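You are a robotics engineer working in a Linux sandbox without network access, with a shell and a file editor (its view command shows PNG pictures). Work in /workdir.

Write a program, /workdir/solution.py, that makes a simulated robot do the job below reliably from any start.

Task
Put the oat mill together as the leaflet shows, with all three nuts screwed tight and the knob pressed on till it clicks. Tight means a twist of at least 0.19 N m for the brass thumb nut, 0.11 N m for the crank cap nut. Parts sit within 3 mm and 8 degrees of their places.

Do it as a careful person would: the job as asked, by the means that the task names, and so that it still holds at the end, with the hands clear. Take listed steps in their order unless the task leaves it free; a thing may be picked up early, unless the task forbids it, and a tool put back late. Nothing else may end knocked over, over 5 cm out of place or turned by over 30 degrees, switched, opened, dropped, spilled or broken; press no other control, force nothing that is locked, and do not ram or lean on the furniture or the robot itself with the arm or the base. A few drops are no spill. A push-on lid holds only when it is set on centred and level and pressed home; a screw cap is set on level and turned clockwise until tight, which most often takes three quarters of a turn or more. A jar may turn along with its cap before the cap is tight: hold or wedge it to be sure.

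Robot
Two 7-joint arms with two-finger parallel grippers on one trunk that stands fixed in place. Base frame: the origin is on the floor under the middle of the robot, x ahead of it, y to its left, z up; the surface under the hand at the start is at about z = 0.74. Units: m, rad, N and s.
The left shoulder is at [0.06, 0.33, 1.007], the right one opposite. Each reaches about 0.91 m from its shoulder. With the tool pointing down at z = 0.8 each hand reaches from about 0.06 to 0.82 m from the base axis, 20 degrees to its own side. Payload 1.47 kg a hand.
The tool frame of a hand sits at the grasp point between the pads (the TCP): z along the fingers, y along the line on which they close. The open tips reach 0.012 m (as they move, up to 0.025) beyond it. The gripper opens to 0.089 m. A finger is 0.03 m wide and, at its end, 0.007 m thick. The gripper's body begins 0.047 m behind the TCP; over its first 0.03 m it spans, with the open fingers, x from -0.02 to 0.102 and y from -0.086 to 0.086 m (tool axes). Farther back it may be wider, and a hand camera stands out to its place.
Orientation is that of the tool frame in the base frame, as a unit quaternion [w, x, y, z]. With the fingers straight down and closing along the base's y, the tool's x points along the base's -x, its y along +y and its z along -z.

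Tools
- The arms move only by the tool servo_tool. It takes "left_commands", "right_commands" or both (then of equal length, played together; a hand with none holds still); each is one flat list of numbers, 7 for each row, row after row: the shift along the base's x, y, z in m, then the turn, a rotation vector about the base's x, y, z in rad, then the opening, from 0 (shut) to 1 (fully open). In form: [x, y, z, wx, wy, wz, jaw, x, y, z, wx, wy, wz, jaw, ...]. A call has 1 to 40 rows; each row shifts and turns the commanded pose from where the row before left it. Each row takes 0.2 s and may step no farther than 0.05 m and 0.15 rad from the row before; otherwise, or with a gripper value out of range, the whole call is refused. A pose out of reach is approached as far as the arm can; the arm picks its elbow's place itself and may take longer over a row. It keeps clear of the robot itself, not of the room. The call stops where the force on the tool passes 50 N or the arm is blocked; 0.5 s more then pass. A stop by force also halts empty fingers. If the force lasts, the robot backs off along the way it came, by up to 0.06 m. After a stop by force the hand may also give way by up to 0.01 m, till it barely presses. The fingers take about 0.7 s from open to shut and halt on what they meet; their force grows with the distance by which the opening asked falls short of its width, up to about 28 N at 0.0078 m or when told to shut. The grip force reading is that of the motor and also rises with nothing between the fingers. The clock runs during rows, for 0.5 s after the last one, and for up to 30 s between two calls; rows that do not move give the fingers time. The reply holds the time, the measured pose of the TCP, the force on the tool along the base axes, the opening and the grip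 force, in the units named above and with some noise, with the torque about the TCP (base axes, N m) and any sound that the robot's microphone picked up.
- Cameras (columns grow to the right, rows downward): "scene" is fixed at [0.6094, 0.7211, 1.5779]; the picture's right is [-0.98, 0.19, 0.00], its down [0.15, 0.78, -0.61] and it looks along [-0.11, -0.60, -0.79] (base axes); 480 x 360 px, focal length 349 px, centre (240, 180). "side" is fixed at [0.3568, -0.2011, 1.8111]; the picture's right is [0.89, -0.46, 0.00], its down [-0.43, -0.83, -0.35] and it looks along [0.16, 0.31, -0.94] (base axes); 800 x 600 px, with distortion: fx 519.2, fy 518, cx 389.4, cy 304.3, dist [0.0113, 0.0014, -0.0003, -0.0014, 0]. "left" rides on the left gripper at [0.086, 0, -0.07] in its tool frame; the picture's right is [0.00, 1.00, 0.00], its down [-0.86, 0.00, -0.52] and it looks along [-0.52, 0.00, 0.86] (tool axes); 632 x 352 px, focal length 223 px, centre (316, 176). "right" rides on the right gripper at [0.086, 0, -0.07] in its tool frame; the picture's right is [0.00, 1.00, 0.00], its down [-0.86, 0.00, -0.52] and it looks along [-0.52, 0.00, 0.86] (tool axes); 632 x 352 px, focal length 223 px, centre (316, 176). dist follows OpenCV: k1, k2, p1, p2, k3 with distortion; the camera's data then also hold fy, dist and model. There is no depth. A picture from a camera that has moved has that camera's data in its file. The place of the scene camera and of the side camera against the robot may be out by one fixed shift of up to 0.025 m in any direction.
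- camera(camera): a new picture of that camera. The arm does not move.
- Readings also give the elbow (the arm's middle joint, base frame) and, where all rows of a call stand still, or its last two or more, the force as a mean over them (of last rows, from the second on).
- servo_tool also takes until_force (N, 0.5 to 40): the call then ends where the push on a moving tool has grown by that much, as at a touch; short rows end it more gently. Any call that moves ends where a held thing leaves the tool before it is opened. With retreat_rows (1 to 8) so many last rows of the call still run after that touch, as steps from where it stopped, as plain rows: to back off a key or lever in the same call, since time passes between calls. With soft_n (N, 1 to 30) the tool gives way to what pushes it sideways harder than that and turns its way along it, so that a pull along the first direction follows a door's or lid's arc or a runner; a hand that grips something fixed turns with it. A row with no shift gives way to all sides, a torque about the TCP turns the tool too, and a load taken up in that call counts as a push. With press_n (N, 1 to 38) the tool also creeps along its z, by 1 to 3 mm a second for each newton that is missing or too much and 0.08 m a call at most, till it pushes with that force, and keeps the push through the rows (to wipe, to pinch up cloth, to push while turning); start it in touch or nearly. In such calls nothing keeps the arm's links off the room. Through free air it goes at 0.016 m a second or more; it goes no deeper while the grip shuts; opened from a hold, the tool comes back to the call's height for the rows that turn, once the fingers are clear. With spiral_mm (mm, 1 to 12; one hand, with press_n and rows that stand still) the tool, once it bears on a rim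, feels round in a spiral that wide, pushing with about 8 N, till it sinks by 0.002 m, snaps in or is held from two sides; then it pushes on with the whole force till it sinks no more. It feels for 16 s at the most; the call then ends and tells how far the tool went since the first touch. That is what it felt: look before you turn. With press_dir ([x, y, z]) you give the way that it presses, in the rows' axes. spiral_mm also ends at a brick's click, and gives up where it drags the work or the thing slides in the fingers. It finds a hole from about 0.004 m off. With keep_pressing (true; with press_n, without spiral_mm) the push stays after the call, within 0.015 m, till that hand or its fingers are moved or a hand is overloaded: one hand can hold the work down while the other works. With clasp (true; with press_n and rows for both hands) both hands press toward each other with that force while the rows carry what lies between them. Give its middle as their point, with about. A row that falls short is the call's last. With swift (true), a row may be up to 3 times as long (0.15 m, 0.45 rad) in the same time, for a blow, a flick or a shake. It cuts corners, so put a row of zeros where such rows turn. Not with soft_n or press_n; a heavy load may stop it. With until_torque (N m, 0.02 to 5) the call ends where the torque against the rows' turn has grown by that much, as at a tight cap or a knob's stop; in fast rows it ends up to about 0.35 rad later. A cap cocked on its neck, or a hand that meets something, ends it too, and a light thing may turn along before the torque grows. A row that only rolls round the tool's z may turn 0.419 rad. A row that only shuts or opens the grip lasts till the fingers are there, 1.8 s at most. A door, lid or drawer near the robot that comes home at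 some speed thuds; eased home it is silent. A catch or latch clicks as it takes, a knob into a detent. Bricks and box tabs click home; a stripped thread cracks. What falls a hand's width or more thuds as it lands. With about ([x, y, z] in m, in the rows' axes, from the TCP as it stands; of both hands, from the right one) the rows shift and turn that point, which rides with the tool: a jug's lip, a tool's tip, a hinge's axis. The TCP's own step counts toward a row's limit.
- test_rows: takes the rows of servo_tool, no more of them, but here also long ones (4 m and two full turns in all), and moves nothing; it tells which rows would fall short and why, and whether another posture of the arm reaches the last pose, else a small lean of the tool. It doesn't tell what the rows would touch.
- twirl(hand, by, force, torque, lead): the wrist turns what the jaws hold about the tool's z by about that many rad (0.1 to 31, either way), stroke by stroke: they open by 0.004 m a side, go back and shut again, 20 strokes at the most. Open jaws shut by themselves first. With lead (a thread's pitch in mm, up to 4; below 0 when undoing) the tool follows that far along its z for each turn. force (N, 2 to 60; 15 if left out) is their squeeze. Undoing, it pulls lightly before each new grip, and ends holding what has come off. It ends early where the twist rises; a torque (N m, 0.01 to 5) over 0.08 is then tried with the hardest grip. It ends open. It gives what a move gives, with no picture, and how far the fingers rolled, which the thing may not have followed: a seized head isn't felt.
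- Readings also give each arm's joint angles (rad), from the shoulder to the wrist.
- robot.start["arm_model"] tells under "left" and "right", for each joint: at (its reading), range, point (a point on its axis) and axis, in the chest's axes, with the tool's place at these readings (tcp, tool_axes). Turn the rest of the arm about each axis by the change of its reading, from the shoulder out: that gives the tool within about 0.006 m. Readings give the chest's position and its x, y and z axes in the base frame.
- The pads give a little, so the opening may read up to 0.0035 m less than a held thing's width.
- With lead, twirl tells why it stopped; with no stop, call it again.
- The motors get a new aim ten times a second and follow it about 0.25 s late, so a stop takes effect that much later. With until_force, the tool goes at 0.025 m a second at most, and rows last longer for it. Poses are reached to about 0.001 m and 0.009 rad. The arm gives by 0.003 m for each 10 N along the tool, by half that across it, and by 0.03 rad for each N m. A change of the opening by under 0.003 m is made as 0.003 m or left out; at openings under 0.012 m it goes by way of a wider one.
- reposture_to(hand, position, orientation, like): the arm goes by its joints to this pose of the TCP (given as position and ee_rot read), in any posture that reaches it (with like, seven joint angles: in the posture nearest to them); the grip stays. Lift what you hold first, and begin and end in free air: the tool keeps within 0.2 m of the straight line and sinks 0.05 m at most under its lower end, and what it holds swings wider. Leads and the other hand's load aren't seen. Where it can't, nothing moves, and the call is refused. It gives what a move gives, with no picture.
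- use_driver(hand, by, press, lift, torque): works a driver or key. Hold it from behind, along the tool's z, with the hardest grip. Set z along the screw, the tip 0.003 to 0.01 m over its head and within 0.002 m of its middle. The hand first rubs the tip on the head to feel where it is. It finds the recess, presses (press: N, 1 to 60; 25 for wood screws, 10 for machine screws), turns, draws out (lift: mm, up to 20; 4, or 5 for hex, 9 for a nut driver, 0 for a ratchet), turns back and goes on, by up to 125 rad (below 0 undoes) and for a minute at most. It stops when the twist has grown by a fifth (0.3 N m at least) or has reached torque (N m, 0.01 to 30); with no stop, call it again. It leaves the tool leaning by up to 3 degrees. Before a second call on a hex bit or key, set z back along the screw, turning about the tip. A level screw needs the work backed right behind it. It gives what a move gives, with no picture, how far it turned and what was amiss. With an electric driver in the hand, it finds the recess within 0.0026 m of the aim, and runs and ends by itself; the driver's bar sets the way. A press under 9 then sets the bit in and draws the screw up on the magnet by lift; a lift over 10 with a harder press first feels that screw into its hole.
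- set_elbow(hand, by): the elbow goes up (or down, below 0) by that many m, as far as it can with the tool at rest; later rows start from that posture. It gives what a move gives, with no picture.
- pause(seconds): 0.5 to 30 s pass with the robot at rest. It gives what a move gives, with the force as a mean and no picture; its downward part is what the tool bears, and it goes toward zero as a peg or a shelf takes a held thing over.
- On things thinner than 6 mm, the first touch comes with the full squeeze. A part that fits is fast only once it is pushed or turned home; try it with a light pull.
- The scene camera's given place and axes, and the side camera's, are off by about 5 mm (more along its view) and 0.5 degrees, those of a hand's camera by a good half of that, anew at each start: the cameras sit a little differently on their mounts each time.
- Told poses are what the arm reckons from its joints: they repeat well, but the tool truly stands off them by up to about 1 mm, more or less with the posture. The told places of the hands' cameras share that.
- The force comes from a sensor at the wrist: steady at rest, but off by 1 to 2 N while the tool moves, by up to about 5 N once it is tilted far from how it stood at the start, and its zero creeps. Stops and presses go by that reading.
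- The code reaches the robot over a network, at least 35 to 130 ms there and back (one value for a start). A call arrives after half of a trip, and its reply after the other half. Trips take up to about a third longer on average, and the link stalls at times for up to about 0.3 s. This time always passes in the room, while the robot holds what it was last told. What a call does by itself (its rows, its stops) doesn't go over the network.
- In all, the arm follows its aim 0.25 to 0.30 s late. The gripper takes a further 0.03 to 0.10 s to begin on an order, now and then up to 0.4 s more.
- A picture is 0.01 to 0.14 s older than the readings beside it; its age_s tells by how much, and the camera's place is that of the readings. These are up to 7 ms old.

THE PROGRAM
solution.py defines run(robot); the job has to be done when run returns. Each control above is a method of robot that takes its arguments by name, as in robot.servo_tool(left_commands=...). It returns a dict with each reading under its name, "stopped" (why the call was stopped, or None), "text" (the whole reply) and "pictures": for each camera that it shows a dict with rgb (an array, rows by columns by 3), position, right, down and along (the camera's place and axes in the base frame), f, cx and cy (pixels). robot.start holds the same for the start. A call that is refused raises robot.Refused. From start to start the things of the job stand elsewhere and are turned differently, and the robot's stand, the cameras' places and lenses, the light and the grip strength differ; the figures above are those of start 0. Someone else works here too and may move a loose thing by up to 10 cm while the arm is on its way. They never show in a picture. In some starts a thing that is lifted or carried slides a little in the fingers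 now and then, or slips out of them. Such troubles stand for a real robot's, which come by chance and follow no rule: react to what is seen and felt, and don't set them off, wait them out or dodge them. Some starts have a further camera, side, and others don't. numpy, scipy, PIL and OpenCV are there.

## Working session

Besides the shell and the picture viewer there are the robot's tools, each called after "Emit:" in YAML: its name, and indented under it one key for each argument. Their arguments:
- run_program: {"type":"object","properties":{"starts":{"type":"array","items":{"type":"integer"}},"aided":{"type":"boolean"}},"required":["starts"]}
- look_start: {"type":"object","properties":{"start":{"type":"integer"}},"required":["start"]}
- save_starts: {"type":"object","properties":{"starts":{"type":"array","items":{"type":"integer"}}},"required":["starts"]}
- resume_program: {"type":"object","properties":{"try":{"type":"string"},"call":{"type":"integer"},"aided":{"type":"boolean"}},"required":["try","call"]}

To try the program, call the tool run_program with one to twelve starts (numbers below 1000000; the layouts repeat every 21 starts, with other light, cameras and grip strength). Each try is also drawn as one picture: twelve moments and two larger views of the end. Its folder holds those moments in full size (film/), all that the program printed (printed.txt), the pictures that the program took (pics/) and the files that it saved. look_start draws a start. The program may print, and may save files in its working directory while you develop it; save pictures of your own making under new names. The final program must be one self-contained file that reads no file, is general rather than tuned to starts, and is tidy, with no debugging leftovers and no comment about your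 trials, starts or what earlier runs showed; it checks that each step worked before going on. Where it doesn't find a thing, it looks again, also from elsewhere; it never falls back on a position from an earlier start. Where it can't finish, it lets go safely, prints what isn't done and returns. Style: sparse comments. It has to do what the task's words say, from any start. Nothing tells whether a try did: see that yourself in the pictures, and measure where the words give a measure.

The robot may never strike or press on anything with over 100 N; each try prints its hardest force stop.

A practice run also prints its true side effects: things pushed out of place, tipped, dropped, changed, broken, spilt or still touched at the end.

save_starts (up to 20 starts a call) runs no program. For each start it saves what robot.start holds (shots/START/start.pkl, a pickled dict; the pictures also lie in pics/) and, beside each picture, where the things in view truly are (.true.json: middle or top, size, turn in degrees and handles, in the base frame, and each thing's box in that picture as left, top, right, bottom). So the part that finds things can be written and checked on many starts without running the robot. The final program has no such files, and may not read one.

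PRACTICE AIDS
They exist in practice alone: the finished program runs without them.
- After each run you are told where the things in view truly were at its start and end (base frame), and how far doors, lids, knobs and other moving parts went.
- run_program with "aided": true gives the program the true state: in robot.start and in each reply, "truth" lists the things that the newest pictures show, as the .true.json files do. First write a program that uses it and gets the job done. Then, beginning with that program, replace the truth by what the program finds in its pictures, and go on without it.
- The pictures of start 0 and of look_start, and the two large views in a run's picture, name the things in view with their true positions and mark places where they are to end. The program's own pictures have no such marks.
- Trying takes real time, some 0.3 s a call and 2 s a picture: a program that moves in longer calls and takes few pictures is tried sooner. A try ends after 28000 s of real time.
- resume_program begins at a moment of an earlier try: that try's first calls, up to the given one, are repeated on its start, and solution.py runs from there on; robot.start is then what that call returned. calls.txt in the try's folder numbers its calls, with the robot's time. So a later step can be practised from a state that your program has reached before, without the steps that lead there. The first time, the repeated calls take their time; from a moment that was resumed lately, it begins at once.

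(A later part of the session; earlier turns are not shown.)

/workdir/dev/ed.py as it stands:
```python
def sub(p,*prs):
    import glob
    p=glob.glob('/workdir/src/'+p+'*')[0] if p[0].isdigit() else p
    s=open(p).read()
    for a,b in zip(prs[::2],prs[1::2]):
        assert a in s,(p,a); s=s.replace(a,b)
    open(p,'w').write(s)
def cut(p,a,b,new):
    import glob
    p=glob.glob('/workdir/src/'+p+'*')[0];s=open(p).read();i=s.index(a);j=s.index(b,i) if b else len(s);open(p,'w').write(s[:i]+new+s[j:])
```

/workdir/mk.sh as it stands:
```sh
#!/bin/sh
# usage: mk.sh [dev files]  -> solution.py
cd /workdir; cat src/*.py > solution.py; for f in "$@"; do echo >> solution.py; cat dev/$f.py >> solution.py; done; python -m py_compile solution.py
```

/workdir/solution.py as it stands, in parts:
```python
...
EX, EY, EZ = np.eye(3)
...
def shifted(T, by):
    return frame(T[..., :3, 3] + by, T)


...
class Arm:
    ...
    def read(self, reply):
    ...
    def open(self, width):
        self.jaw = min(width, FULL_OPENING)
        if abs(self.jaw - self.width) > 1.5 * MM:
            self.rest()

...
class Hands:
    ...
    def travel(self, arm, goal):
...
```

View /workdir/runs/031_start49/film.png

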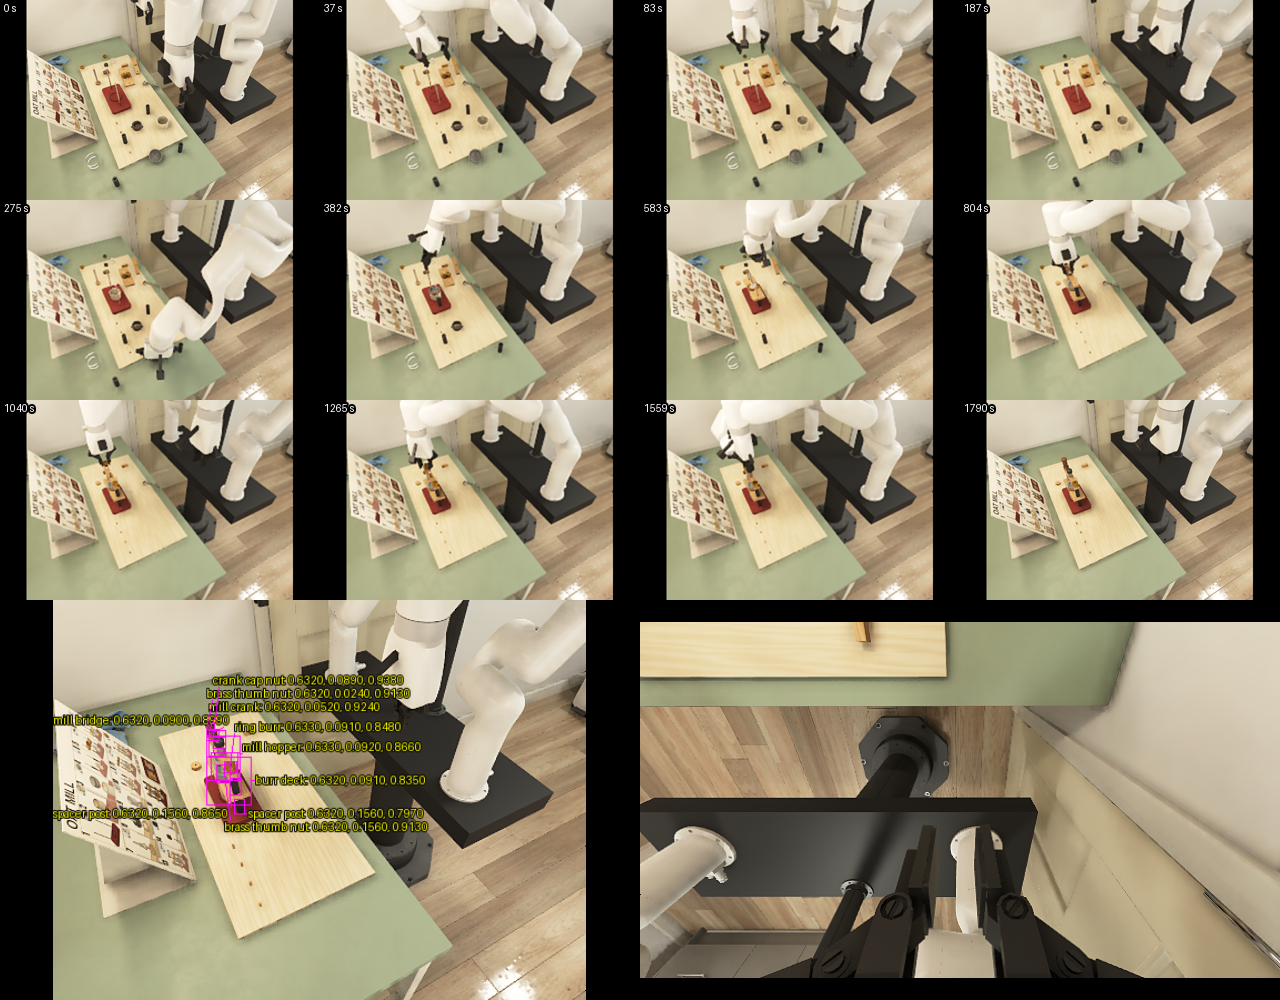

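```bash
cd /workdir && ./mk.sh draw hook d1 && wc -l solution.py && dev/lg 31 49 845 864
```

```text
2327 solution.py
 #845 1756s l servo 5 [-99.6 -8.7 0. ] -> [581.5 28.9 992.3] F [-0.4 0.7 1.2] w26.8
 load [-16.2 -0.2 29.6 yaw -0.3 lean 119.5@0] v177 ag 0.65/0.71
 fit84 fit base v[176, 177] [633.1 91.7 748.4 yaw -90.8 lean 0.0@-168] moved [ 0.3 0.3 -0.1] [ 0. -0. -0.8] ag 0.64
 #847 1757s l servo 1 [ 0. 0. 17.] -> [ 581.8 28.4 1009.5] F [-0.6 0.7 0.9] w26.8
 #848 1758s l servo 4 [ 49.3 4.7 -25. ] -> [630.9 32.8 984.4] F [-0.7 0.8 1. ] w26.8
 #849 1759s l servo 3 [0. 0. 0.] -> [630.9 32.9 984.6] F [-0.5 0.8 0.9] w26.8
 sunk knob 207.4 for 207 off [0. 0.]
 load [-16.2 -0.2 29.6 yaw -0.1 lean 119.6@0] v178 ag 0.55/0.71
 fit85 locate crank v[176, 177, 178] [633.1 91.2 904.7 yaw -92.3 lean 0.1@141] moved [0.2 1.1 0.5] [-0.7 -0.2 -0.2] ag 0.02
 #851 1761s l servo 2 [-1.5 1.3 0.4] -> [629.4 34.5 984.7] F [-0.5 0.6 0.8] w26.8
 #852 1766s l servo 19 [ 0. 0. -24.5] uf4.8} -> [629.3 33.6 961. ] F [-0.5 0.8 0.8] w26.8 M [ 0.1 -0.05 0.06]
 sunk knob 183.8 for 183.0 off [ 0.3 -0.4]
 sunk knob 183.8 for 188.0 off [0. 0.]
 #853 1768s l servo 10 [ 0. 0. -9.8] uf4.8} -> [629.6 33.1 956.4] F [-0.4 0.8 2.2] w26.8 M [ 0.02 -0.03 0.06] row 8 (left hand): touch"}
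 sunk knob 179.2 for 174.0 off [ 0.4 -0.5]
 #854 1769s l servo 3 [0. 0. 0.] -> [629.5 33.1 956. ] F [-0.5 0.7 1.2] w35.2
 #855 1771s l servo 5 [ 0. 0. 30.] -> [629.6 33.4 986.6] F [-0.4 0.9 1. ] w35.2
 #857 1772s l servo 3 [0. 0. 0.] -> [629.9 33.6 986.9] F [-0.7 1.1 2.6] w0.0
 #858 1774s l servo 2 [ 0. 0. 50.] -> [ 630. 33.7 1034.4] F [-0.6 0.8 0.8] w0.0 {'stopped': 'stopped in row 2 (left hand): the held thing left the too
PRINT Trying again: the arm was stopped on its way.
STEP 16 knob call 858
 #859 1777s l repos -> [ 626.6 16.5 1023.5] F [-0.2 0.3 0. ] w0.0
 #860 1778s l servo 2 [ 0. 0. -25.] -> [626.3 16.5 998.8] F [-0.1 0.5 0.1] w0.0
 #861 1782s l servo 17 [ 0. 0. -18.] uf3} -> [626.6 16. 986.8] F [0. 0.4 1.1] w0.0 M [-0.03 0.02 0. ] row 15 (left hand): touch"}
 #862 1783s l servo 6 [0. 0. 0.] {'press_n': 8, 'press_dir': [0, 0, -1]} -> [627. 15.5 986.4] F [-1.3 1.1 6.3] w0.0
 #863 1785s l servo 6 [0. 0. 0.] {'press_n': 14, 'press_dir': [0, 0, -1]} -> [626.8 15.8 985.5] F [-2.7 2.3 12.2] w0.0 {'heard': 'snap'}
 #864 1787s l servo 9 [ 0. 0. 60.] -> [ 626.2 15.7 1034.3] F [0.2 0.2 0.1] w0.0
PRINT The mill is assembled.
```

```bash
cd /workdir && cat src/80_job.py
```

```text
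# Handling parts

# Lookouts of the left hand: ahead of the mill and to its left (m); yaw, pitch and roll (degrees).
LOOKOUTS = [(-0.15, 0.4, 0, 0, 0), (-0.15, 0.26, 150, 0, 0), (-0.15, 0.13, -80, 0, -20), (-0.15, 0, -150, 0, 0),
            (-0.08, 0.03, -150, -22, 0), (-0.05, 0, -90, 20, 0), (0, 0.02, -30, 0, 0), (-0.03, 0.04, 80, 0, 20),
            (-0.08, 0.1, 150, -22, 0), (0, 0.16, 90, 20, 0), (0, 0.3, 150, 0, 0), (0, 0.4, 80, 0, 0), (0, 0.36, -80, 0, 0)]


def lookouts(arm, mill, height):
    for ahead, aside, yaw, pitch, roll in LOOKOUTS:
        p = np.array([mill[0] + ahead, mill[1] + arm.sign * aside, height])
        T = upright_tool(p, bearing(p - arm.shoulder) + arm.sign * yaw * DEG)
        yield arm.drawn_in(T @ frame(R=rot(np.array([arm.sign * roll, pitch, 0]) * DEG)))


def is_short(A, B):
    return is_near(A, B, 0.12) and norm(rotvec(A @ inv(B))) < 0.1


def fit_load(arm, shape, T, view, shift, pitch):
    stiffness = leeway(shift, (0.1, pitch, 0.1 if arm.grip.flat else 2), upright_axes(T))
    return refine(shape, T, [view], stiffness, (2, 1.5, 1, 1), pivot=apply(inv(T), 0.017 * EZ))


class Hands:
    """Moves both arms about the bench, looks for things, takes them and sets them down."""

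    def __init__(self, robot, parts):
        self.robot, self.parts = robot, parts
        self.arms = [Arm(robot, side) for side in ("left", "right")]
        self.bench = None
        self.sightings = []

    def route(self, arm, goal):
        """Clear ways up from the arm's start and from its goal, so high that it can swing across between their tops."""
        boxes = arm.boxes()
        points = np.concatenate([self.bench.obstacles()] + [other.skin() for other in self.arms if other is not arm])
        tree = cKDTree(points)

        def gaps(Ts, enough):
            return np.minimum(self.bench.gaps(Ts, boxes, points, enough), arm.forearm_gaps(Ts, tree) + 0.01)

        def clear(path, margin):
            return gaps(path, max(margin, 0) + MM).min() >= margin

        ends = np.array([arm.aim, goal])
        if is_short(*ends) and clear(line(*ends, 0.01), 7 * MM):
            return ends[:, None]
        margins = gaps(ends, 5 * MM) - 3 * MM
        margins[margins < -2 * MM] = -np.inf
        for margin in (25 * MM, 10 * MM):
            up, down = ways = [arm.aim], [goal]
            for height in np.arange(ends[:, 2, 3].min(), self.bench.table + 0.42, 0.025):
                for way, T in zip(ways, ends):
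                    if height > T[2, 3] + MM:
                        way.append(arm.drawn_in(shifted(T, (height - T[2, 3]) * EZ)))
                if (arm.reaches(down[-1][None])[0] and clear(arm.sweep(up[-1], down[-1]), margin)
                        and all(clear(polyline(way, 0.01), least) for way, least in zip(ways, margins))):
                    return ways
        raise Refusal("there is no clear way for the hand")

    def with_room(self, arm, T):
        """T, raised and drawn in as far as it takes for the hand to stand free; None if that does not help."""
        Ts = np.array([arm.drawn_in(shifted(T, rise * EZ)) for rise in np.arange(0, 0.25, 0.015)])
        points = self.bench.obstacles()
        free = arm.reaches(Ts) & (self.bench.gaps(Ts, arm.boxes(), points, 0.012) > 0.01) & (arm.forearm_gaps(Ts, cKDTree(points)) > 0)
        return Ts[np.argmax(free)] if free.any() else None

    def travel(self, arm, goal):
        for other in self.arms:
            if other is not arm and goal is not arm.parking and not other.steadying:
                self.park(other)

        def check(stopped):
            if stopped:
                raise Trouble("the arm was stopped on its way")

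        for _ in range(3):
            up, down = self.route(arm, goal)
            if len(up) == 1:
                break
            check(arm.follow(polyline(up, 0.03)[1:]))
        if not is_short(arm.aim, down[-1]):
            check(arm.reposture(down[-1]))
        if not is_near(arm.aim, goal, 0.3 * MM):
            check(arm.follow([*polyline([arm.aim, *down[::-1]], 0.03)[1:], goal]))

    def park(self, arm):
        if not is_near(arm.pose, arm.parking, 0.02):
            self.travel(arm, arm.parking)

    def views_from(self, arm, poses):
        views = []
        for T in poses:
            T = self.with_room(arm, T)
            if T is not None:
                with contextlib.suppress(Refusal):
                    self.travel(arm, T)
                    views.append(arm.look())
        return views

    def side_views(self, arm, T):
        return self.views_from(arm, [T @ frame(side * EY) for side in (-0.05, 0.05)])

    def views_round(self, point):
        arm = min(self.arms, key=lambda arm: norm(arm.shoulder - point))
        arm.open(FULL_OPENING)
        yaws = bearing(point - arm.shoulder) + np.array([-150, -90, -30, 30, 90, 150]) * DEG
        return self.views_from(arm, upright_tool(point + 0.04 * heading(yaws) + 0.12 * EZ, yaws))

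    def missing(self):
        known = self.bench.loose + self.bench.fitted + [arm.held for arm in self.arms if arm.held]
        return list((collections.Counter(self.parts) - collections.Counter(thing.shape for thing in known)).elements())

    def survey(self):
        for arm in self.arms:
            with contextlib.suppress(Refusal):
                arm.call("set_elbow", hand=arm.side, by=0.1)
            arm.reposture(arm.parking)
        mill = spot_base([*self.robot.start["pictures"].values(), self.robot.camera(camera="scene")["pictures"]["scene"]])
        views, cloud = [], []
        for arm in self.arms:
            own = []
            for T in lookouts(arm, MIDDLE_OF_REACH if mill is None else mill, TABLE_HEIGHT + 0.28):
                with contextlib.suppress(Trouble):
                    arm.reposture(T)
                    arm.rest(1)
                    own.append(arm.look())
            arm.reposture(arm.parking)
            cloud.append(calibrate(own))
            views += own
        mill = spot_base([view.picture for view in views])
        if mill is None:
            raise Trouble("the mill's base is not in sight")
        self.bench = Bench(views, np.concatenate(cloud), mill)
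        search = Search(self.bench, views)
        self.sightings = search.find(self.parts)
        self.follow_up()
        self.bench.scenery = np.r_[self.bench.scenery, search.strangers()]

    def is_gone(self, thing, views):
        """Whether the pictures show the thing's place well enough to tell that it is no longer there."""
        shape, others = thing.shape, self.bench.around(thing, 0.15)
        views = [view for view in views if norm(view.eye - thing.centre) < 0.45
                 and len(view.edges(shape, thing.pose, others)[0]) > 0.5 * len(shape.edges(apply(inv(thing.pose), view.eye))[0])]
        if not views:
            return False
        T = refine(shape, thing.pose, views, leeway((1, 1, 0.3), 0.5), (2, 1.5, 1), others)
        return clearness(shape, T, views, others) < 0.5 or not is_near(T, thing.pose, 6 * MM)

    def take_stock(self, views, focus=None):
        gone = [thing for thing in self.bench.loose if self.is_gone(thing, views)]
        self.bench.loose = [thing for thing in self.bench.loose if thing not in gone]
        self.sightings += [Sighting(0.5, thing) for thing in gone]
        if self.missing() and views:
            self.sightings += Search(self.bench, views, focus).find(self.missing())

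    def follow_up(self, point=None):
        """Looks closely at the point, and then wherever a missing part may have been sighted."""
        visited, tries = [], collections.Counter()
        while True:
            if point is not None:
                visited.append(np.r_[point[:2], self.bench.table])
                self.take_stock(self.views_round(visited[-1]), visited[-1])
            self.sightings = [Sighting(rating, thing) for rating, thing in self.sightings
                              if thing.shape in self.missing() and tries[thing.shape] < 3 + self.parts.count(thing.shape)
                              and all(norm((thing.centre - spot)[:2]) > 0.04 for spot in visited)]
            if not self.sightings:
                return
            thing = max(self.sightings, key=by_rating).thing
            tries[thing.shape] += 1
            point = thing.centre

    def look_again(self, thing):
        self.bench.loose.remove(thing)
        self.follow_up(thing.centre)

    def look_everywhere(self):
        views = []
        for arm in self.arms:
            arm.open(FULL_OPENING)
            middle = self.bench.base.centre + np.random.uniform(-0.04, 0.04, 3)
            views += self.views_from(arm, lookouts(arm, middle, self.bench.table + 0.26))
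        self.take_stock(views)
        self.follow_up()

    def pick(self, thing, plan):
        arm, shape, bench = plan.arm, thing.shape, self.bench
        level = lean(thing.pose) < 0.5 * DEG and shape is not CRANK
        stiffness = leeway((5, 5, 0.1), (0.1, 0.1, 3)) if level else leeway((4, 4, 0.7), 3)
        before = self.with_room(arm, thing.pose @ plan.grasp @ frame(-0.06 * EZ))
        if before is None:
            raise Trouble(f"there is no room over the {shape.name}")
        arm.open(FULL_OPENING if not level else plan.grip.width + plan.spread)
        views = [] if level else self.side_views(arm, before)
        arm.open(plan.grip.width + plan.spread)
        self.travel(arm, before)
        views.append(arm.look())
        for other in bench.loose:
            if norm(other.centre - thing.centre) < 0.15 and self.is_gone(other, views):
                self.look_again(other)
                raise Trouble(f"the {other.shape.name} has been moved")
        others = bench.around(thing)
        thing.pose = refine(shape, thing.pose, views, stiffness, others=others)
        grasp = thing.pose @ plan.grasp
        arm.move(grasp @ frame(-0.04 * EZ), rest=0)
        blocked = arm.move(grasp, step=4 * MM, until_force=6)
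        if not blocked:
            views.append(arm.look())
            if shape is CONE:
                thing.pose = aligned(shape, thing.pose, views, others)
            thing.pose = refine(shape, thing.pose, views, stiffness, (2, 1.5, 1, 1), others)
            arm.open(0)
        if blocked or abs(arm.width + MM - plan.grip.width) > 3.5 * MM:
            arm.open(plan.grip.width + plan.spread)
            arm.move(grasp @ frame(-0.04 * EZ), step=8 * MM)
            bench.failed_grasps.append(grasp)
            self.look_again(thing)
            raise Trouble(f"the fingers missed the {shape.name}")
        bench.loose.remove(thing)
        arm.held, arm.grip = Thing(shape, squared(plan.grip, inv(arm.pose) @ thing.pose)), plan.grip
        width, view = arm.width, arm.look().from_tool()
        arm.held.pose = fit_load(arm, shape, arm.held.pose, view, (0.3, 0.5, 0.2), 0.2 if level else 1)
        arm.tracing = Tracing(shape, arm.held.pose, view)
        arm.move(shifted(grasp, LIFT * EZ), step=6 * MM)
        slid = self.check_load(arm, arm.look())
        if (slid > MM and purchase(plan.grip, inv(arm.held.pose @ plan.grip.frame)) < 3) or arm.width < width - 2 * MM:
            arm.move(grasp, step=2 * MM, until_force=3)
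            self.let_go(arm)
            arm.lost = thing
            raise Trouble(f"the {shape.name} slid in the fingers")

    def check_load(self, arm, view):
        """Corrects where the part sits in the fingers and returns how far it has slid."""
        held, tracing, view = arm.held, arm.tracing, view.from_tool()
        before = fit_load(arm, tracing, held.pose, view, (0.3, 0.05, 0.1), 0.2)

        def slide(T):
            return norm(apply(T - before, held.shape.hull)).mean()

        def merit(T):
            return agreement(tracing, T, [view]) - 5 * slide(T)

        spots = held.centre + lattice((-0.02, -0.016), (0.02, 0.028), 0.8 * MM).reshape(-1, 3)[:, [0, 2, 1]]
        turns = rot(np.arange(-8, 9)[:, None] * min(1.2 * MM / held.shape.radius, 3 * DEG) * EY) @ before[:3, :3]
        guesses = sorted(scan(tracing, turns, spots, [view]), key=by_rating)[-4:]
        after = max((fit_load(arm, tracing, T, view, (2, 0.05, 2), 3) for _, T in guesses), key=merit)
        held.pose = after if merit(after) > max(merit(before) + 0.1, 0.55 * tracing.at_best) else before
        return slide(held.pose)

    def best_turn(self, arm, site):
        """The turn about its own axis with which the held part is best left at the site."""
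        options = spin(circle(arm.held.shape.period / DEG or 5))
        boxes = swept_boxes(arm.grip.width, arm.grip.width + RELEASE)
        return options[site.choose([arm], site.pose @ options @ inv(arm.held.pose), boxes)[1]]

    def let_go(self, arm):
        thing, arm.held = arm.load, None
        arm.open(arm.grip.width + RELEASE)
        arm.move(shifted(arm.aim, LIFT * EZ), step=8 * MM)
        return thing

    def set_down(self, arm, sites):
        for site in sites:
            with contextlib.suppress(Trouble):
                pose = site.pose @ self.best_turn(arm, site)
                break
        else:
            raise Trouble(f"there is no place for the {arm.held.shape.name}")
        self.travel(arm, shifted(pose, 0.02 * EZ) @ inv(arm.held.pose))
        self.check_load(arm, arm.look())
        arm.move(shifted(pose, -4 * MM * EZ) @ inv(arm.held.pose), step=1.5 * MM, until_force=3)
        thing = self.let_go(arm)
        if lean(thing.pose) < 5 * DEG:
            self.bench.loose.append(Thing(thing.shape, self.bench.levelled(thing.shape, thing.pose)))
        else:
            self.follow_up(thing.centre)

    def put_aside(self, arm):
        bench, shape = self.bench, arm.held.shape
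        holder = [Site(bench, bench.fixtures[0].pose, LIFT)] * (shape is AXLE)
        self.set_down(arm, itertools.chain(holder, (
            site for way in ((0, 0), (90, 0), (90, 10))[shape is AXLE:]
            for spot in bench.free_spots(shape, 5) for site in resting_sites(bench, arm.held, spot, rests(shape, *way)))))
```

```bash
cd /workdir && cat src/90_mill.py
```

```text
# The mill

Step = collections.namedtuple("Step", "shape x seat lips torque", defaults=(None,))
Step.__doc__ = "A part's place in the mill (mm), and the heights at which it meets other parts on its way down."

LEFT_ROD, BOTH_RODS, RIGHT_ROD = ((thread, 168) for thread in THREADS.values())
AXLE_TOP, HEX_TOP = (AXLE, 189), (AXLE, 178)
LEAFLET = [Step(CUP, 0, 20, [(BASE, 23)]),
           Step(SIEVE, 0, 51, [(CUP, 57)]),
           Step(POST, -ROD_X, 20, [LEFT_ROD]),
           Step(POST, ROD_X, 20, [RIGHT_ROD]),
           Step(DECK, 0, 76, [BOTH_RODS]),
           Step(AXLE, 0, 76, [(DECK, 88)]),
           Step(CONE, 0, 91, [AXLE_TOP, HEX_TOP]),
           Step(RING, 0, 88, [AXLE_TOP, (DECK, 96)]),
           Step(HOPPER, 0, 96, [AXLE_TOP, (RING, 110)]),
           Step(POST, -ROD_X, 88, [LEFT_ROD]),
           Step(POST, ROD_X, 88, [RIGHT_ROD]),
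           Step(BRIDGE, 0, 144, [AXLE_TOP, HEX_TOP, BOTH_RODS]),
           Step(NUT, -ROD_X, 156, [LEFT_ROD], 0.19),
           Step(NUT, ROD_X, 156, [RIGHT_ROD], 0.19),
           Step(CRANK, 0, 156, [AXLE_TOP, HEX_TOP]),
           Step(CAP, 0, 180, [(CRANK, 189)], 0.11),
           Step(KNOB, PIN_X, 180, [(CRANK, 195)])]
THREAD, PITCH = 6.4, 1
SLOW, BRISK = 1.6, 5
TORQUE_RESERVE = 1.45
LOOSENESS = {AXLE: leeway((1, 1, 0.3), (1, 1, 0.3)), CRANK: leeway((2, 2, 0.3), (1, 1, 5)),
             **dict.fromkeys(THREADS.values(), leeway((0.7, 0.7, 0.5), (0.02, 0.02, 0.2)))}
SIDE_GIVE = 0.15 * MM
SIDE_PLAY = 0.55 * MM
TWIST_PLAY = {CONE: 7 * DEG, CRANK: 7 * DEG, RING: 2 * DEG, DECK: 0.5 * DEG, BRIDGE: 0.5 * DEG}


class Groping:
    """The odds of where a hole lies against where it was seen, as sideways shifts and a twist in units of the play."""

    def __init__(self, shape, seen, ledge):
        self.seen, self.ledge = frame(seen[:3, 3], spin(bearing(seen[:3, 0]))), ledge
        self.play = np.array([SIDE_PLAY, SIDE_PLAY, TWIST_PLAY.get(shape, 1)])
        steps = np.arange(-6, 6.1, 0.5)
        self.guesses = np.array(list(itertools.product(steps, steps, steps[3:-3] if shape in TWIST_PLAY else [0])))
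        self.odds = np.exp(-norm(self.guesses * [0.8, 0.8, 0.4 if shape in (CONE, CRANK) else 1.2]))
        self.heights, self.distances = [], []

    def away_from(self, pose):
        return self.guesses - np.r_[(pose - self.seen)[:2, 3], rotvec(pose @ inv(self.seen))[2]] / self.play

    def note_push(self, pose, push):
        self.odds *= np.exp(np.clip(norm(push) - 0.7, 0, 1.3) * np.tanh(self.away_from(pose) @ unit(push)))

    def note_catch(self, pose):
        away = norm(self.away_from(pose))
        self.heights.append(pose[2, 3])
        self.distances.append(SIDE_PLAY * away)
        self.odds *= 1 - 0.97 * np.exp(-(away / 1.3) ** 4)

    def chamfer_hint(self):
        """How much likelier each guess is if a chamfer explains the heights at which the part caught."""
        depths = np.mean(self.heights) - self.heights
        expected = (2.5 * MM - np.array(self.distances)).clip(0, 1.8 * MM)
        expected -= expected.mean(0)
        gain = (depths @ expected - (expected ** 2).sum(0) / 2) / (0.4 * MM) ** 2
        return 1 + np.exp(gain / max(1, gain.max() / 8))

    def next_try(self, z):
        guess = self.guesses[np.argmax(self.odds * self.chamfer_hint())]
        self.odds *= 1 - 0.5 * np.exp(-norm(self.guesses - guess) ** 4)
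        x, y, twist = guess * self.play
        return frame((self.seen[0, 3] + x, self.seen[1, 3] + y, z), spin(twist) @ self.seen)


class Job(Hands):
    def __init__(self, robot):
        super().__init__(robot, [step.shape for step in LEAFLET])
        self.done = 0

    def mate(self, shape):
        return next(thing for thing in (self.bench.base, *self.bench.threads, *self.bench.fitted) if thing.shape is shape)

    def place_at(self, step, lip, height):
        """Pose of the part at this height in the mill when it is in line with the lip."""
        base, mate = self.bench.base.pose, self.mate(lip[0]).pose
        spot = apply(mate, [step.x * MM, 0, base[2, 3] + lip[1] * MM - mate[2, 3]])
        yaw = bearing(base[:3, 0])
        if lip[0] is not AXLE or step.shape in (CONE, CRANK):
            yaw += wrap(bearing(mate[:3, 0]) - yaw, lip[0].period or 1e-6)
        return frame(np.r_[spot[:2], base[2, 3] + height * MM], spin(yaw))

    def resting(self, step):
        """Height at which the part comes to rest without being turned."""
        return step.seat + THREAD * bool(step.torque)

    def site(self, step, without=None):
        height = self.resting(step)
        return Site(self.bench, self.place_at(step, step.lips[-1], height), (step.lips[0][1] + 12 - height) * MM, without)

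    def height(self, thing):
        """Height of the thing's foot in the mill; of a slat, that of its higher hole."""
        return (thing.pose[2, 3] - self.bench.base.pose[2, 3]) / MM + ROD_X * abs(thing.pose[2, 0]) * (thing.shape in SLATS)

    def locate_mill(self, views):
        """Shifts the base and all that is fitted to where the pictures show them; returns whether it was far."""
        base, fitted = self.bench.base, self.bench.fitted

        def fit(T):
            T = refine(BASE, T, views, leeway((3, 3, 1), (0.02, 0.02, 2)), others=fitted, pivot=0 * EZ)
            return agreement(BASE, T, views, fitted), T

        match, T = fit(base.pose)
        if match < 0.5:
            spots = lattice(base.centre - 0.12, base.centre + 0.12, CELL).reshape(-1, 3) + base.centre * EZ
            _, guess = max(scan(BASE, spin(np.arange(-45, 46, 3) * DEG) @ base.pose, spots, views), key=by_rating)
            _, T = max((max(match + 0.15, 0.35), T), fit(guess), key=by_rating)
        far = not is_near(T, base.pose, 6 * MM)
        change = frame(np.r_[T[:2, 3], base.pose[2, 3]], spin(bearing(T[:3, 0]))) @ inv(base.pose)
        for thing in (base, *self.bench.threads, *fitted):
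            thing.pose = change @ thing.pose
        return far

    def locate(self, thing, views):
        shape, others = thing.shape, self.bench.around(thing)
        if thing in self.bench.threads:
            thing.pose, others = self.bench.base.pose, self.bench.fitted
        if shape is CRANK:
            thing.pose = max(thing.pose @ spin(np.arange(-60, 61, 1.5) * DEG), key=lambda T: agreement(shape, T, views, others))
        stiffness = LOOSENESS.get(shape, leeway((2, 2, 0.02), (0.02, 0.02, 1)))
        thing.pose = refine(shape, thing.pose, views, stiffness, (3, 2, 1.5, 1, 1), others, pivot=0 * EZ)

    def fetch(self, step):
        for _ in range(4):
            if not any(thing.shape is step.shape for thing in self.bench.loose):
                self.look_everywhere()
            if not any(thing.shape is step.shape for thing in self.bench.loose):
                raise Trouble(f"the {step.shape.name} is nowhere to be seen")
            plan, thing, pose, site = plan_fetch(self.bench, self.arms, step.shape, functools.partial(self.site, step))
            if plan.arm is None:
                self.look_again(thing)
                raise Trouble(f"the {step.shape.name} cannot be taken as it lies")
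            thing.pose = pose
            self.pick(thing, plan)
            if site is None:
                return plan.arm
            self.set_down(plan.arm, [site])
        raise Trouble(f"no good hold on the {step.shape.name}")

    def lower(self, arm, height, pace):
        """Lowers the held part, first easing it if it binds; returns whether it met something."""
        binds = norm(arm.side_push) > 2
        if binds:
            arm.move(shifted(arm.aim, SIDE_GIVE * arm.side_push), rest=0)
        drop = self.height(arm.load) - height
        stopped = drop > 1 and arm.move(shifted(arm.aim, -drop * MM * EZ), step=pace * MM, rest=3, until_force=8 if binds else 4 + pace / 2)
        return stopped or arm.push[2] > 1.2 + 0.4 * norm(arm.push[:2])

    def sink(self, arm, seen, height, enough, pace, patience=40):
        """Lowers the held part along the axis of the pose seen; where it catches too high, feels for the way on."""
        shape, groping = arm.held.shape, None
        while groping and self.lower(arm, max(height, groping.ledge - 3), SLOW) or self.lower(arm, height, pace):
            if shape in SLATS or enough < self.height(arm.load) < (groping.ledge - 3 if groping else np.inf):
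                self.check_load(arm, arm.look())
            ledge = self.height(arm.load)
            if ledge < enough:
                return
            if not patience:
                raise Stuck(f"the {shape.name} does not go in")
            if not groping or ledge < groping.ledge - 3:
                groping = Groping(shape, frame(seen[:3, 3], arm.load.pose) if groping else seen, ledge)
            groping.note_catch(arm.load.pose)
            groping.note_push(arm.load.pose, arm.side_push)
            target = groping.next_try(self.bench.base.pose[2, 3] + (ledge + 2) * MM)
            lag = (arm.aim - arm.pose)[:3, 3] * [1, 1, 0] + SIDE_GIVE * arm.side_push
            arm.settle(shifted(target @ inv(arm.held.pose), lag), 0, until_force=10)
            groping.note_push(arm.load.pose, arm.side_push)
            patience -= 1

    def insert(self, arm, step):
        turn, resting = self.best_turn(arm, self.site(step)), self.resting(step)

        def tool(lip, height):
            return self.place_at(step, lip, height) @ turn @ inv(arm.held.pose)

        first = step.lips[0]
        views = self.side_views(arm, tool(first, first[1] + 20))
        if views:
            self.check_load(arm, views[-1])
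            if self.locate_mill(views):
                raise Trouble("the mill has been moved")
        self.travel(arm, tool(first, first[1] + 12))
        arm.rest()
        arm.tare = arm.force
        for lip, below in zip(step.lips, [lip[1] + 3 for lip in step.lips[1:]] + [resting + 3]):
            self.sink(arm, arm.load.pose, lip[1] + 12, lip[1] + 14, BRISK)
            if lip is not HEX_TOP:
                views.append(arm.look())
                self.check_load(arm, views[-1])
                self.locate(self.mate(lip[0]), views)
                arm.settle(tool(lip, self.height(arm.load)))
            through = max(lip[1] - 14.5, below)
            self.sink(arm, self.place_at(step, lip, through) @ turn, through, through + 1.5, SLOW)
        inside = through < step.lips[-1][1] - 3.5
        try:
            self.sink(arm, arm.load.pose, resting + 8, resting + 10, BRISK)
            self.sink(arm, arm.load.pose, resting - 6, resting + (1.5 if step.shape is CAP else 2.2), SLOW, 6 if inside else 40)
        except Stuck:
            if inside and self.height(arm.load) < resting + 11:
                arm.lost = self.let_go(arm)
            raise
        if step.shape is CRANK:
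            self.straighten(arm, arm.load.pose)
        yaw = spin(bearing(self.let_go(arm).pose[:3, 0]))
        self.add_to_mill(Thing(step.shape, frame(self.place_at(step, step.lips[-1], resting)[:3, 3], yaw)))
        self.confirm(arm, arm.look())

    def add_to_mill(self, thing):
        self.bench.fitted.append(thing)
        if thing.shape is CONE:
            self.mate(AXLE).pose = frame(self.mate(AXLE).pose[:3, 3], thing.pose)

    def confirm(self, arm, view):
        thing = self.bench.fitted[-1]
        if self.is_gone(thing, [view]) and self.is_gone(thing, self.views_round(thing.centre)):
            arm.lost = self.bench.fitted.pop()
            raise Trouble(f"the {thing.shape.name} did not stay in its place")

    def straighten(self, arm, crank):
        """Turns the crank, held at this pose, in line with the bridge and returns its new pose."""
        askew = wrap(bearing(self.bench.base.pose[:3, 0]) - bearing(crank[:3, 0])) * EZ
        before = arm.pose
        if norm(askew) > 2 * DEG:
            arm.move(turned(arm.aim, askew, crank[:3, 3]), step=3 * MM, until_force=6)
        return arm.pose @ inv(before) @ crank

    def steady_crank(self, arm, wrench):
        """Takes the crank by its pin, from outside the room that the other hand needs for turning."""
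        crank = self.mate(CRANK)
        rims = [(norm(abs(box[:, :2]).max(0)) + 0.015) * way + z * EZ for box in hand_boxes(CAP.grip.width + RELEASE)
                for z in np.arange(*box[:, 2], 0.01) for way in heading(circle(5))]
        site = Site(self.bench, crank.pose, 0.01, crank, apply(shifted(wrench, -THREAD * MM * EZ), rims))
        plan = plan_grasp([arm], CRANK, PIN_GRIP, site, site)
        if plan.arm is None:
            raise Trouble("the crank cannot be held")
        arm.open(PIN_GRIP.width + plan.spread)
        self.travel(arm, crank.pose @ plan.grasp @ frame(-0.03 * EZ))
        self.locate(crank, [arm.look()])
        arm.steadying = True
        arm.move(crank.pose @ plan.grasp, step=4 * MM, until_force=5)
        arm.open(0)
        if not 1.5 * MM < arm.width < 9 * MM:
            raise Trouble("the fingers missed the crank's pin")
        crank.pose = self.straighten(arm, crank.pose)

    def release_crank(self):
        for arm, other in itertools.permutations(self.arms):
            if arm.steadying:
                self.park(other)
                arm.open(0.02)
                arm.move(arm.aim @ frame(-0.03 * EZ), step=8 * MM)
                arm.steadying = False

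    def wrench(self, nut):
        """The arm and the grasp for turning the nut; at the end of its reach the hand has to lean a little."""
        grip, site = nut.shape.grip, Site(self.bench, nut.pose, 0.015, nut)
        tips = nut.pose[:3, 3] + (grip.low + 1.5) * MM * EZ
        for tilt in np.arange(9) * DEG:
            for arm in self.arms[:1] if nut.shape is CAP else sorted(self.arms, key=lambda arm: norm(tips - arm.shoulder)):
                outward = bearing(tips - arm.shoulder)
                Ts = upright_tool(tips + fingertip(grip.width) * EZ, outward + circle(30))
                Ts = turned(Ts, tilt * heading(outward - np.pi / 2), nut.centre)
                with contextlib.suppress(Trouble):
                    return arm, inv(nut.pose) @ Ts[site.choose([arm], Ts, hand_boxes(grip.width + RELEASE))[1]]
        raise Trouble(f"the {nut.shape.name} is out of reach")

    def screw(self, step, nut):
        grip, (arm, grasp) = nut.shape.grip, self.wrench(nut)
        if nut.shape is CAP:
            self.steady_crank(next(other for other in self.arms if other is not arm), nut.pose @ grasp)
        arm.open(grip.width + 14 * MM)
        self.travel(arm, shifted(nut.pose @ grasp, 0.015 * EZ))
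        views = [arm.look()]
        self.locate_mill(views)
        self.locate(nut, views)
        tight = False
        for _ in range(5):
            if not tight:
                arm.move(frame((nut.pose @ grasp)[:3, 3], arm.aim), step=3 * MM, until_force=5)
                tight = "torque asked" in arm.call("twirl", hand=arm.side, by=25, lead=PITCH, torque=step.torque * TORQUE_RESERVE)
                arm.aim = arm.pose
                nut.pose = shifted(nut.pose, -min(PITCH * arm.rolled / (2 * np.pi), self.height(nut) - step.seat) * MM * EZ)
        arm.open(grip.width + 14 * MM)
        arm.move(shifted(arm.aim, 0.02 * EZ), step=8 * MM)
        view = arm.look()
        self.release_crank()
        if not tight or self.height(nut) > step.seat + 2:
            arm.lost = self.bench.fitted.pop()
            raise Trouble(f"the {nut.shape.name} is not screwed home")
        self.confirm(arm, view)

    def press(self, knob):
        """Presses the knob on with the shut fingers, harder and harder until it clicks."""
        top = apply(knob.pose, KNOB.height * EZ)
        Ts = np.concatenate([upright_tool(top, circle(15)) @ frame(R=rot(pitch * EY)) for pitch in (0, 0.15)]) @ frame(-fingertip(0) * EZ)
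        arm, k = Site(self.bench, knob.pose, 0.04, knob).choose(self.arms, Ts, hand_boxes(0))
        arm.open(0)
        self.travel(arm, shifted(Ts[k], 0.012 * EZ))
        touched = arm.move(shifted(Ts[k], -6 * MM * EZ), step=1.2 * MM, until_force=3)
        for force in (8, 14, 19, 24, 29, 34, 38, 38):
            if touched and not self.clicked():
                arm.rest(6, press_n=force, press_dir=[0, 0, -1])
        arm.move(shifted(arm.aim, 0.06 * EZ), step=8 * MM)
        arm.aim = arm.pose
        if not self.clicked():
            raise Trouble("the knob has not clicked")

    def clicked(self):
        return any(sound in arm.heard for arm in self.arms for sound in ("snap", "click"))

    def find_on_mill(self, step, lost):
        """Whether a part that was lost on its way in has dropped to its seat or hangs above it."""
        shape, resting = step.shape, self.resting(step)
        seat = Thing(shape, self.place_at(step, step.lips[-1], resting))
        if norm((lost.pose - seat.pose)[:2, 3]) > 0.012:
            return False
        views, others = self.views_round(seat.centre), self.bench.around(seat, 0.15)
        rises = np.arange(step.seat - resting, step.lips[0][1] + 2 - resting)[:, None] * MM * EZ
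        T = max(frame(seat.pose[:3, 3] + rises, lost.pose), key=lambda T: agreement(shape, T, views, others))
        thing = Thing(shape, refine(shape, aligned(shape, T, views, others), views, leeway(2, 5), others=others))
        if clearness(shape, thing.pose, views, others) < 0.65:
            return False
        if self.height(thing) < resting + 2.5 and lean(thing.pose) < 5 * DEG:
            self.add_to_mill(Thing(shape, frame(np.r_[seat.pose[:2, 3], thing.pose[2, 3]], spin(bearing(thing.pose[:3, 0])))))
        else:
            self.bench.loose.append(thing)
        return True

    def recover(self):
        """Empties the hands and finds out what has become of a part that slipped or was dragged along."""
        fitted = self.bench.fitted
        self.release_crank()
        for arm in self.arms:
            if arm.held:
                self.put_aside(arm)
                if fitted and self.is_gone(fitted[-1], self.views_round(fitted[-1].centre)):
                    arm.lost, self.done = fitted.pop(), self.done - 1
            if arm.lost:
                lost, arm.lost = arm.lost, None
                if not self.find_on_mill(LEAFLET[self.done], lost):
                    self.follow_up(lost.centre)

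    def fit_next(self):
        self.recover()
        step = LEAFLET[self.done]
        if len(self.bench.fitted) == self.done:
            arm = self.fetch(step)
            for each in self.arms:
                each.heard = ""
            self.insert(arm, step)
        if step.torque:
            self.screw(step, self.bench.fitted[-1])
        if step.shape is KNOB:
            self.press(self.bench.fitted[-1])
        self.done += 1

    def assemble(self, count):
        while self.done < count:
            self.fit_next()

    def withdraw(self):
        self.release_crank()
        for arm in self.arms:
            if arm.held:
                with contextlib.suppress(Trouble):
                    self.put_aside(arm)
            if arm.held:
                arm.move(shifted(arm.aim, -0.4 * EZ), step=5 * MM, until_force=3)
                self.let_go(arm)
            self.park(arm)


def persist(action, tries):
    for _ in range(tries - 1):
        try:
            return action()
        except Trouble as trouble:
            print(f"Trying again: {trouble}.")
    return action()


def run(robot):
    job = Job(robot)
    try:
        persist(job.survey, 2)
        for count in range(1, len(LEAFLET) + 1):
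            persist(functools.partial(job.assemble, count), 7)
        print("The mill is assembled.")
    except Trouble as trouble:
        print(f"Stopped: {trouble}. Not done: {', '.join(step.shape.name for step in LEAFLET[job.done:])}.")
    if job.bench:
        with contextlib.suppress(Trouble):
            persist(job.withdraw, 3)
```

```bash
cd /workdir/dev && python - <<'E'
from ed import *
sub('90','''        arm.open(0)
        self.travel(arm, shifted(Ts[k], 0.012 * EZ))
''','''        self.travel(arm, shifted(Ts[k], 0.012 * EZ))
        arm.open(0)
''')
E
cd /workdir && ./mk.sh draw hook d1 && python -c "import ast;ast.parse(open('solution.py').read())" && cp -r src /tmp/src_32
```

```text
(no output)
```

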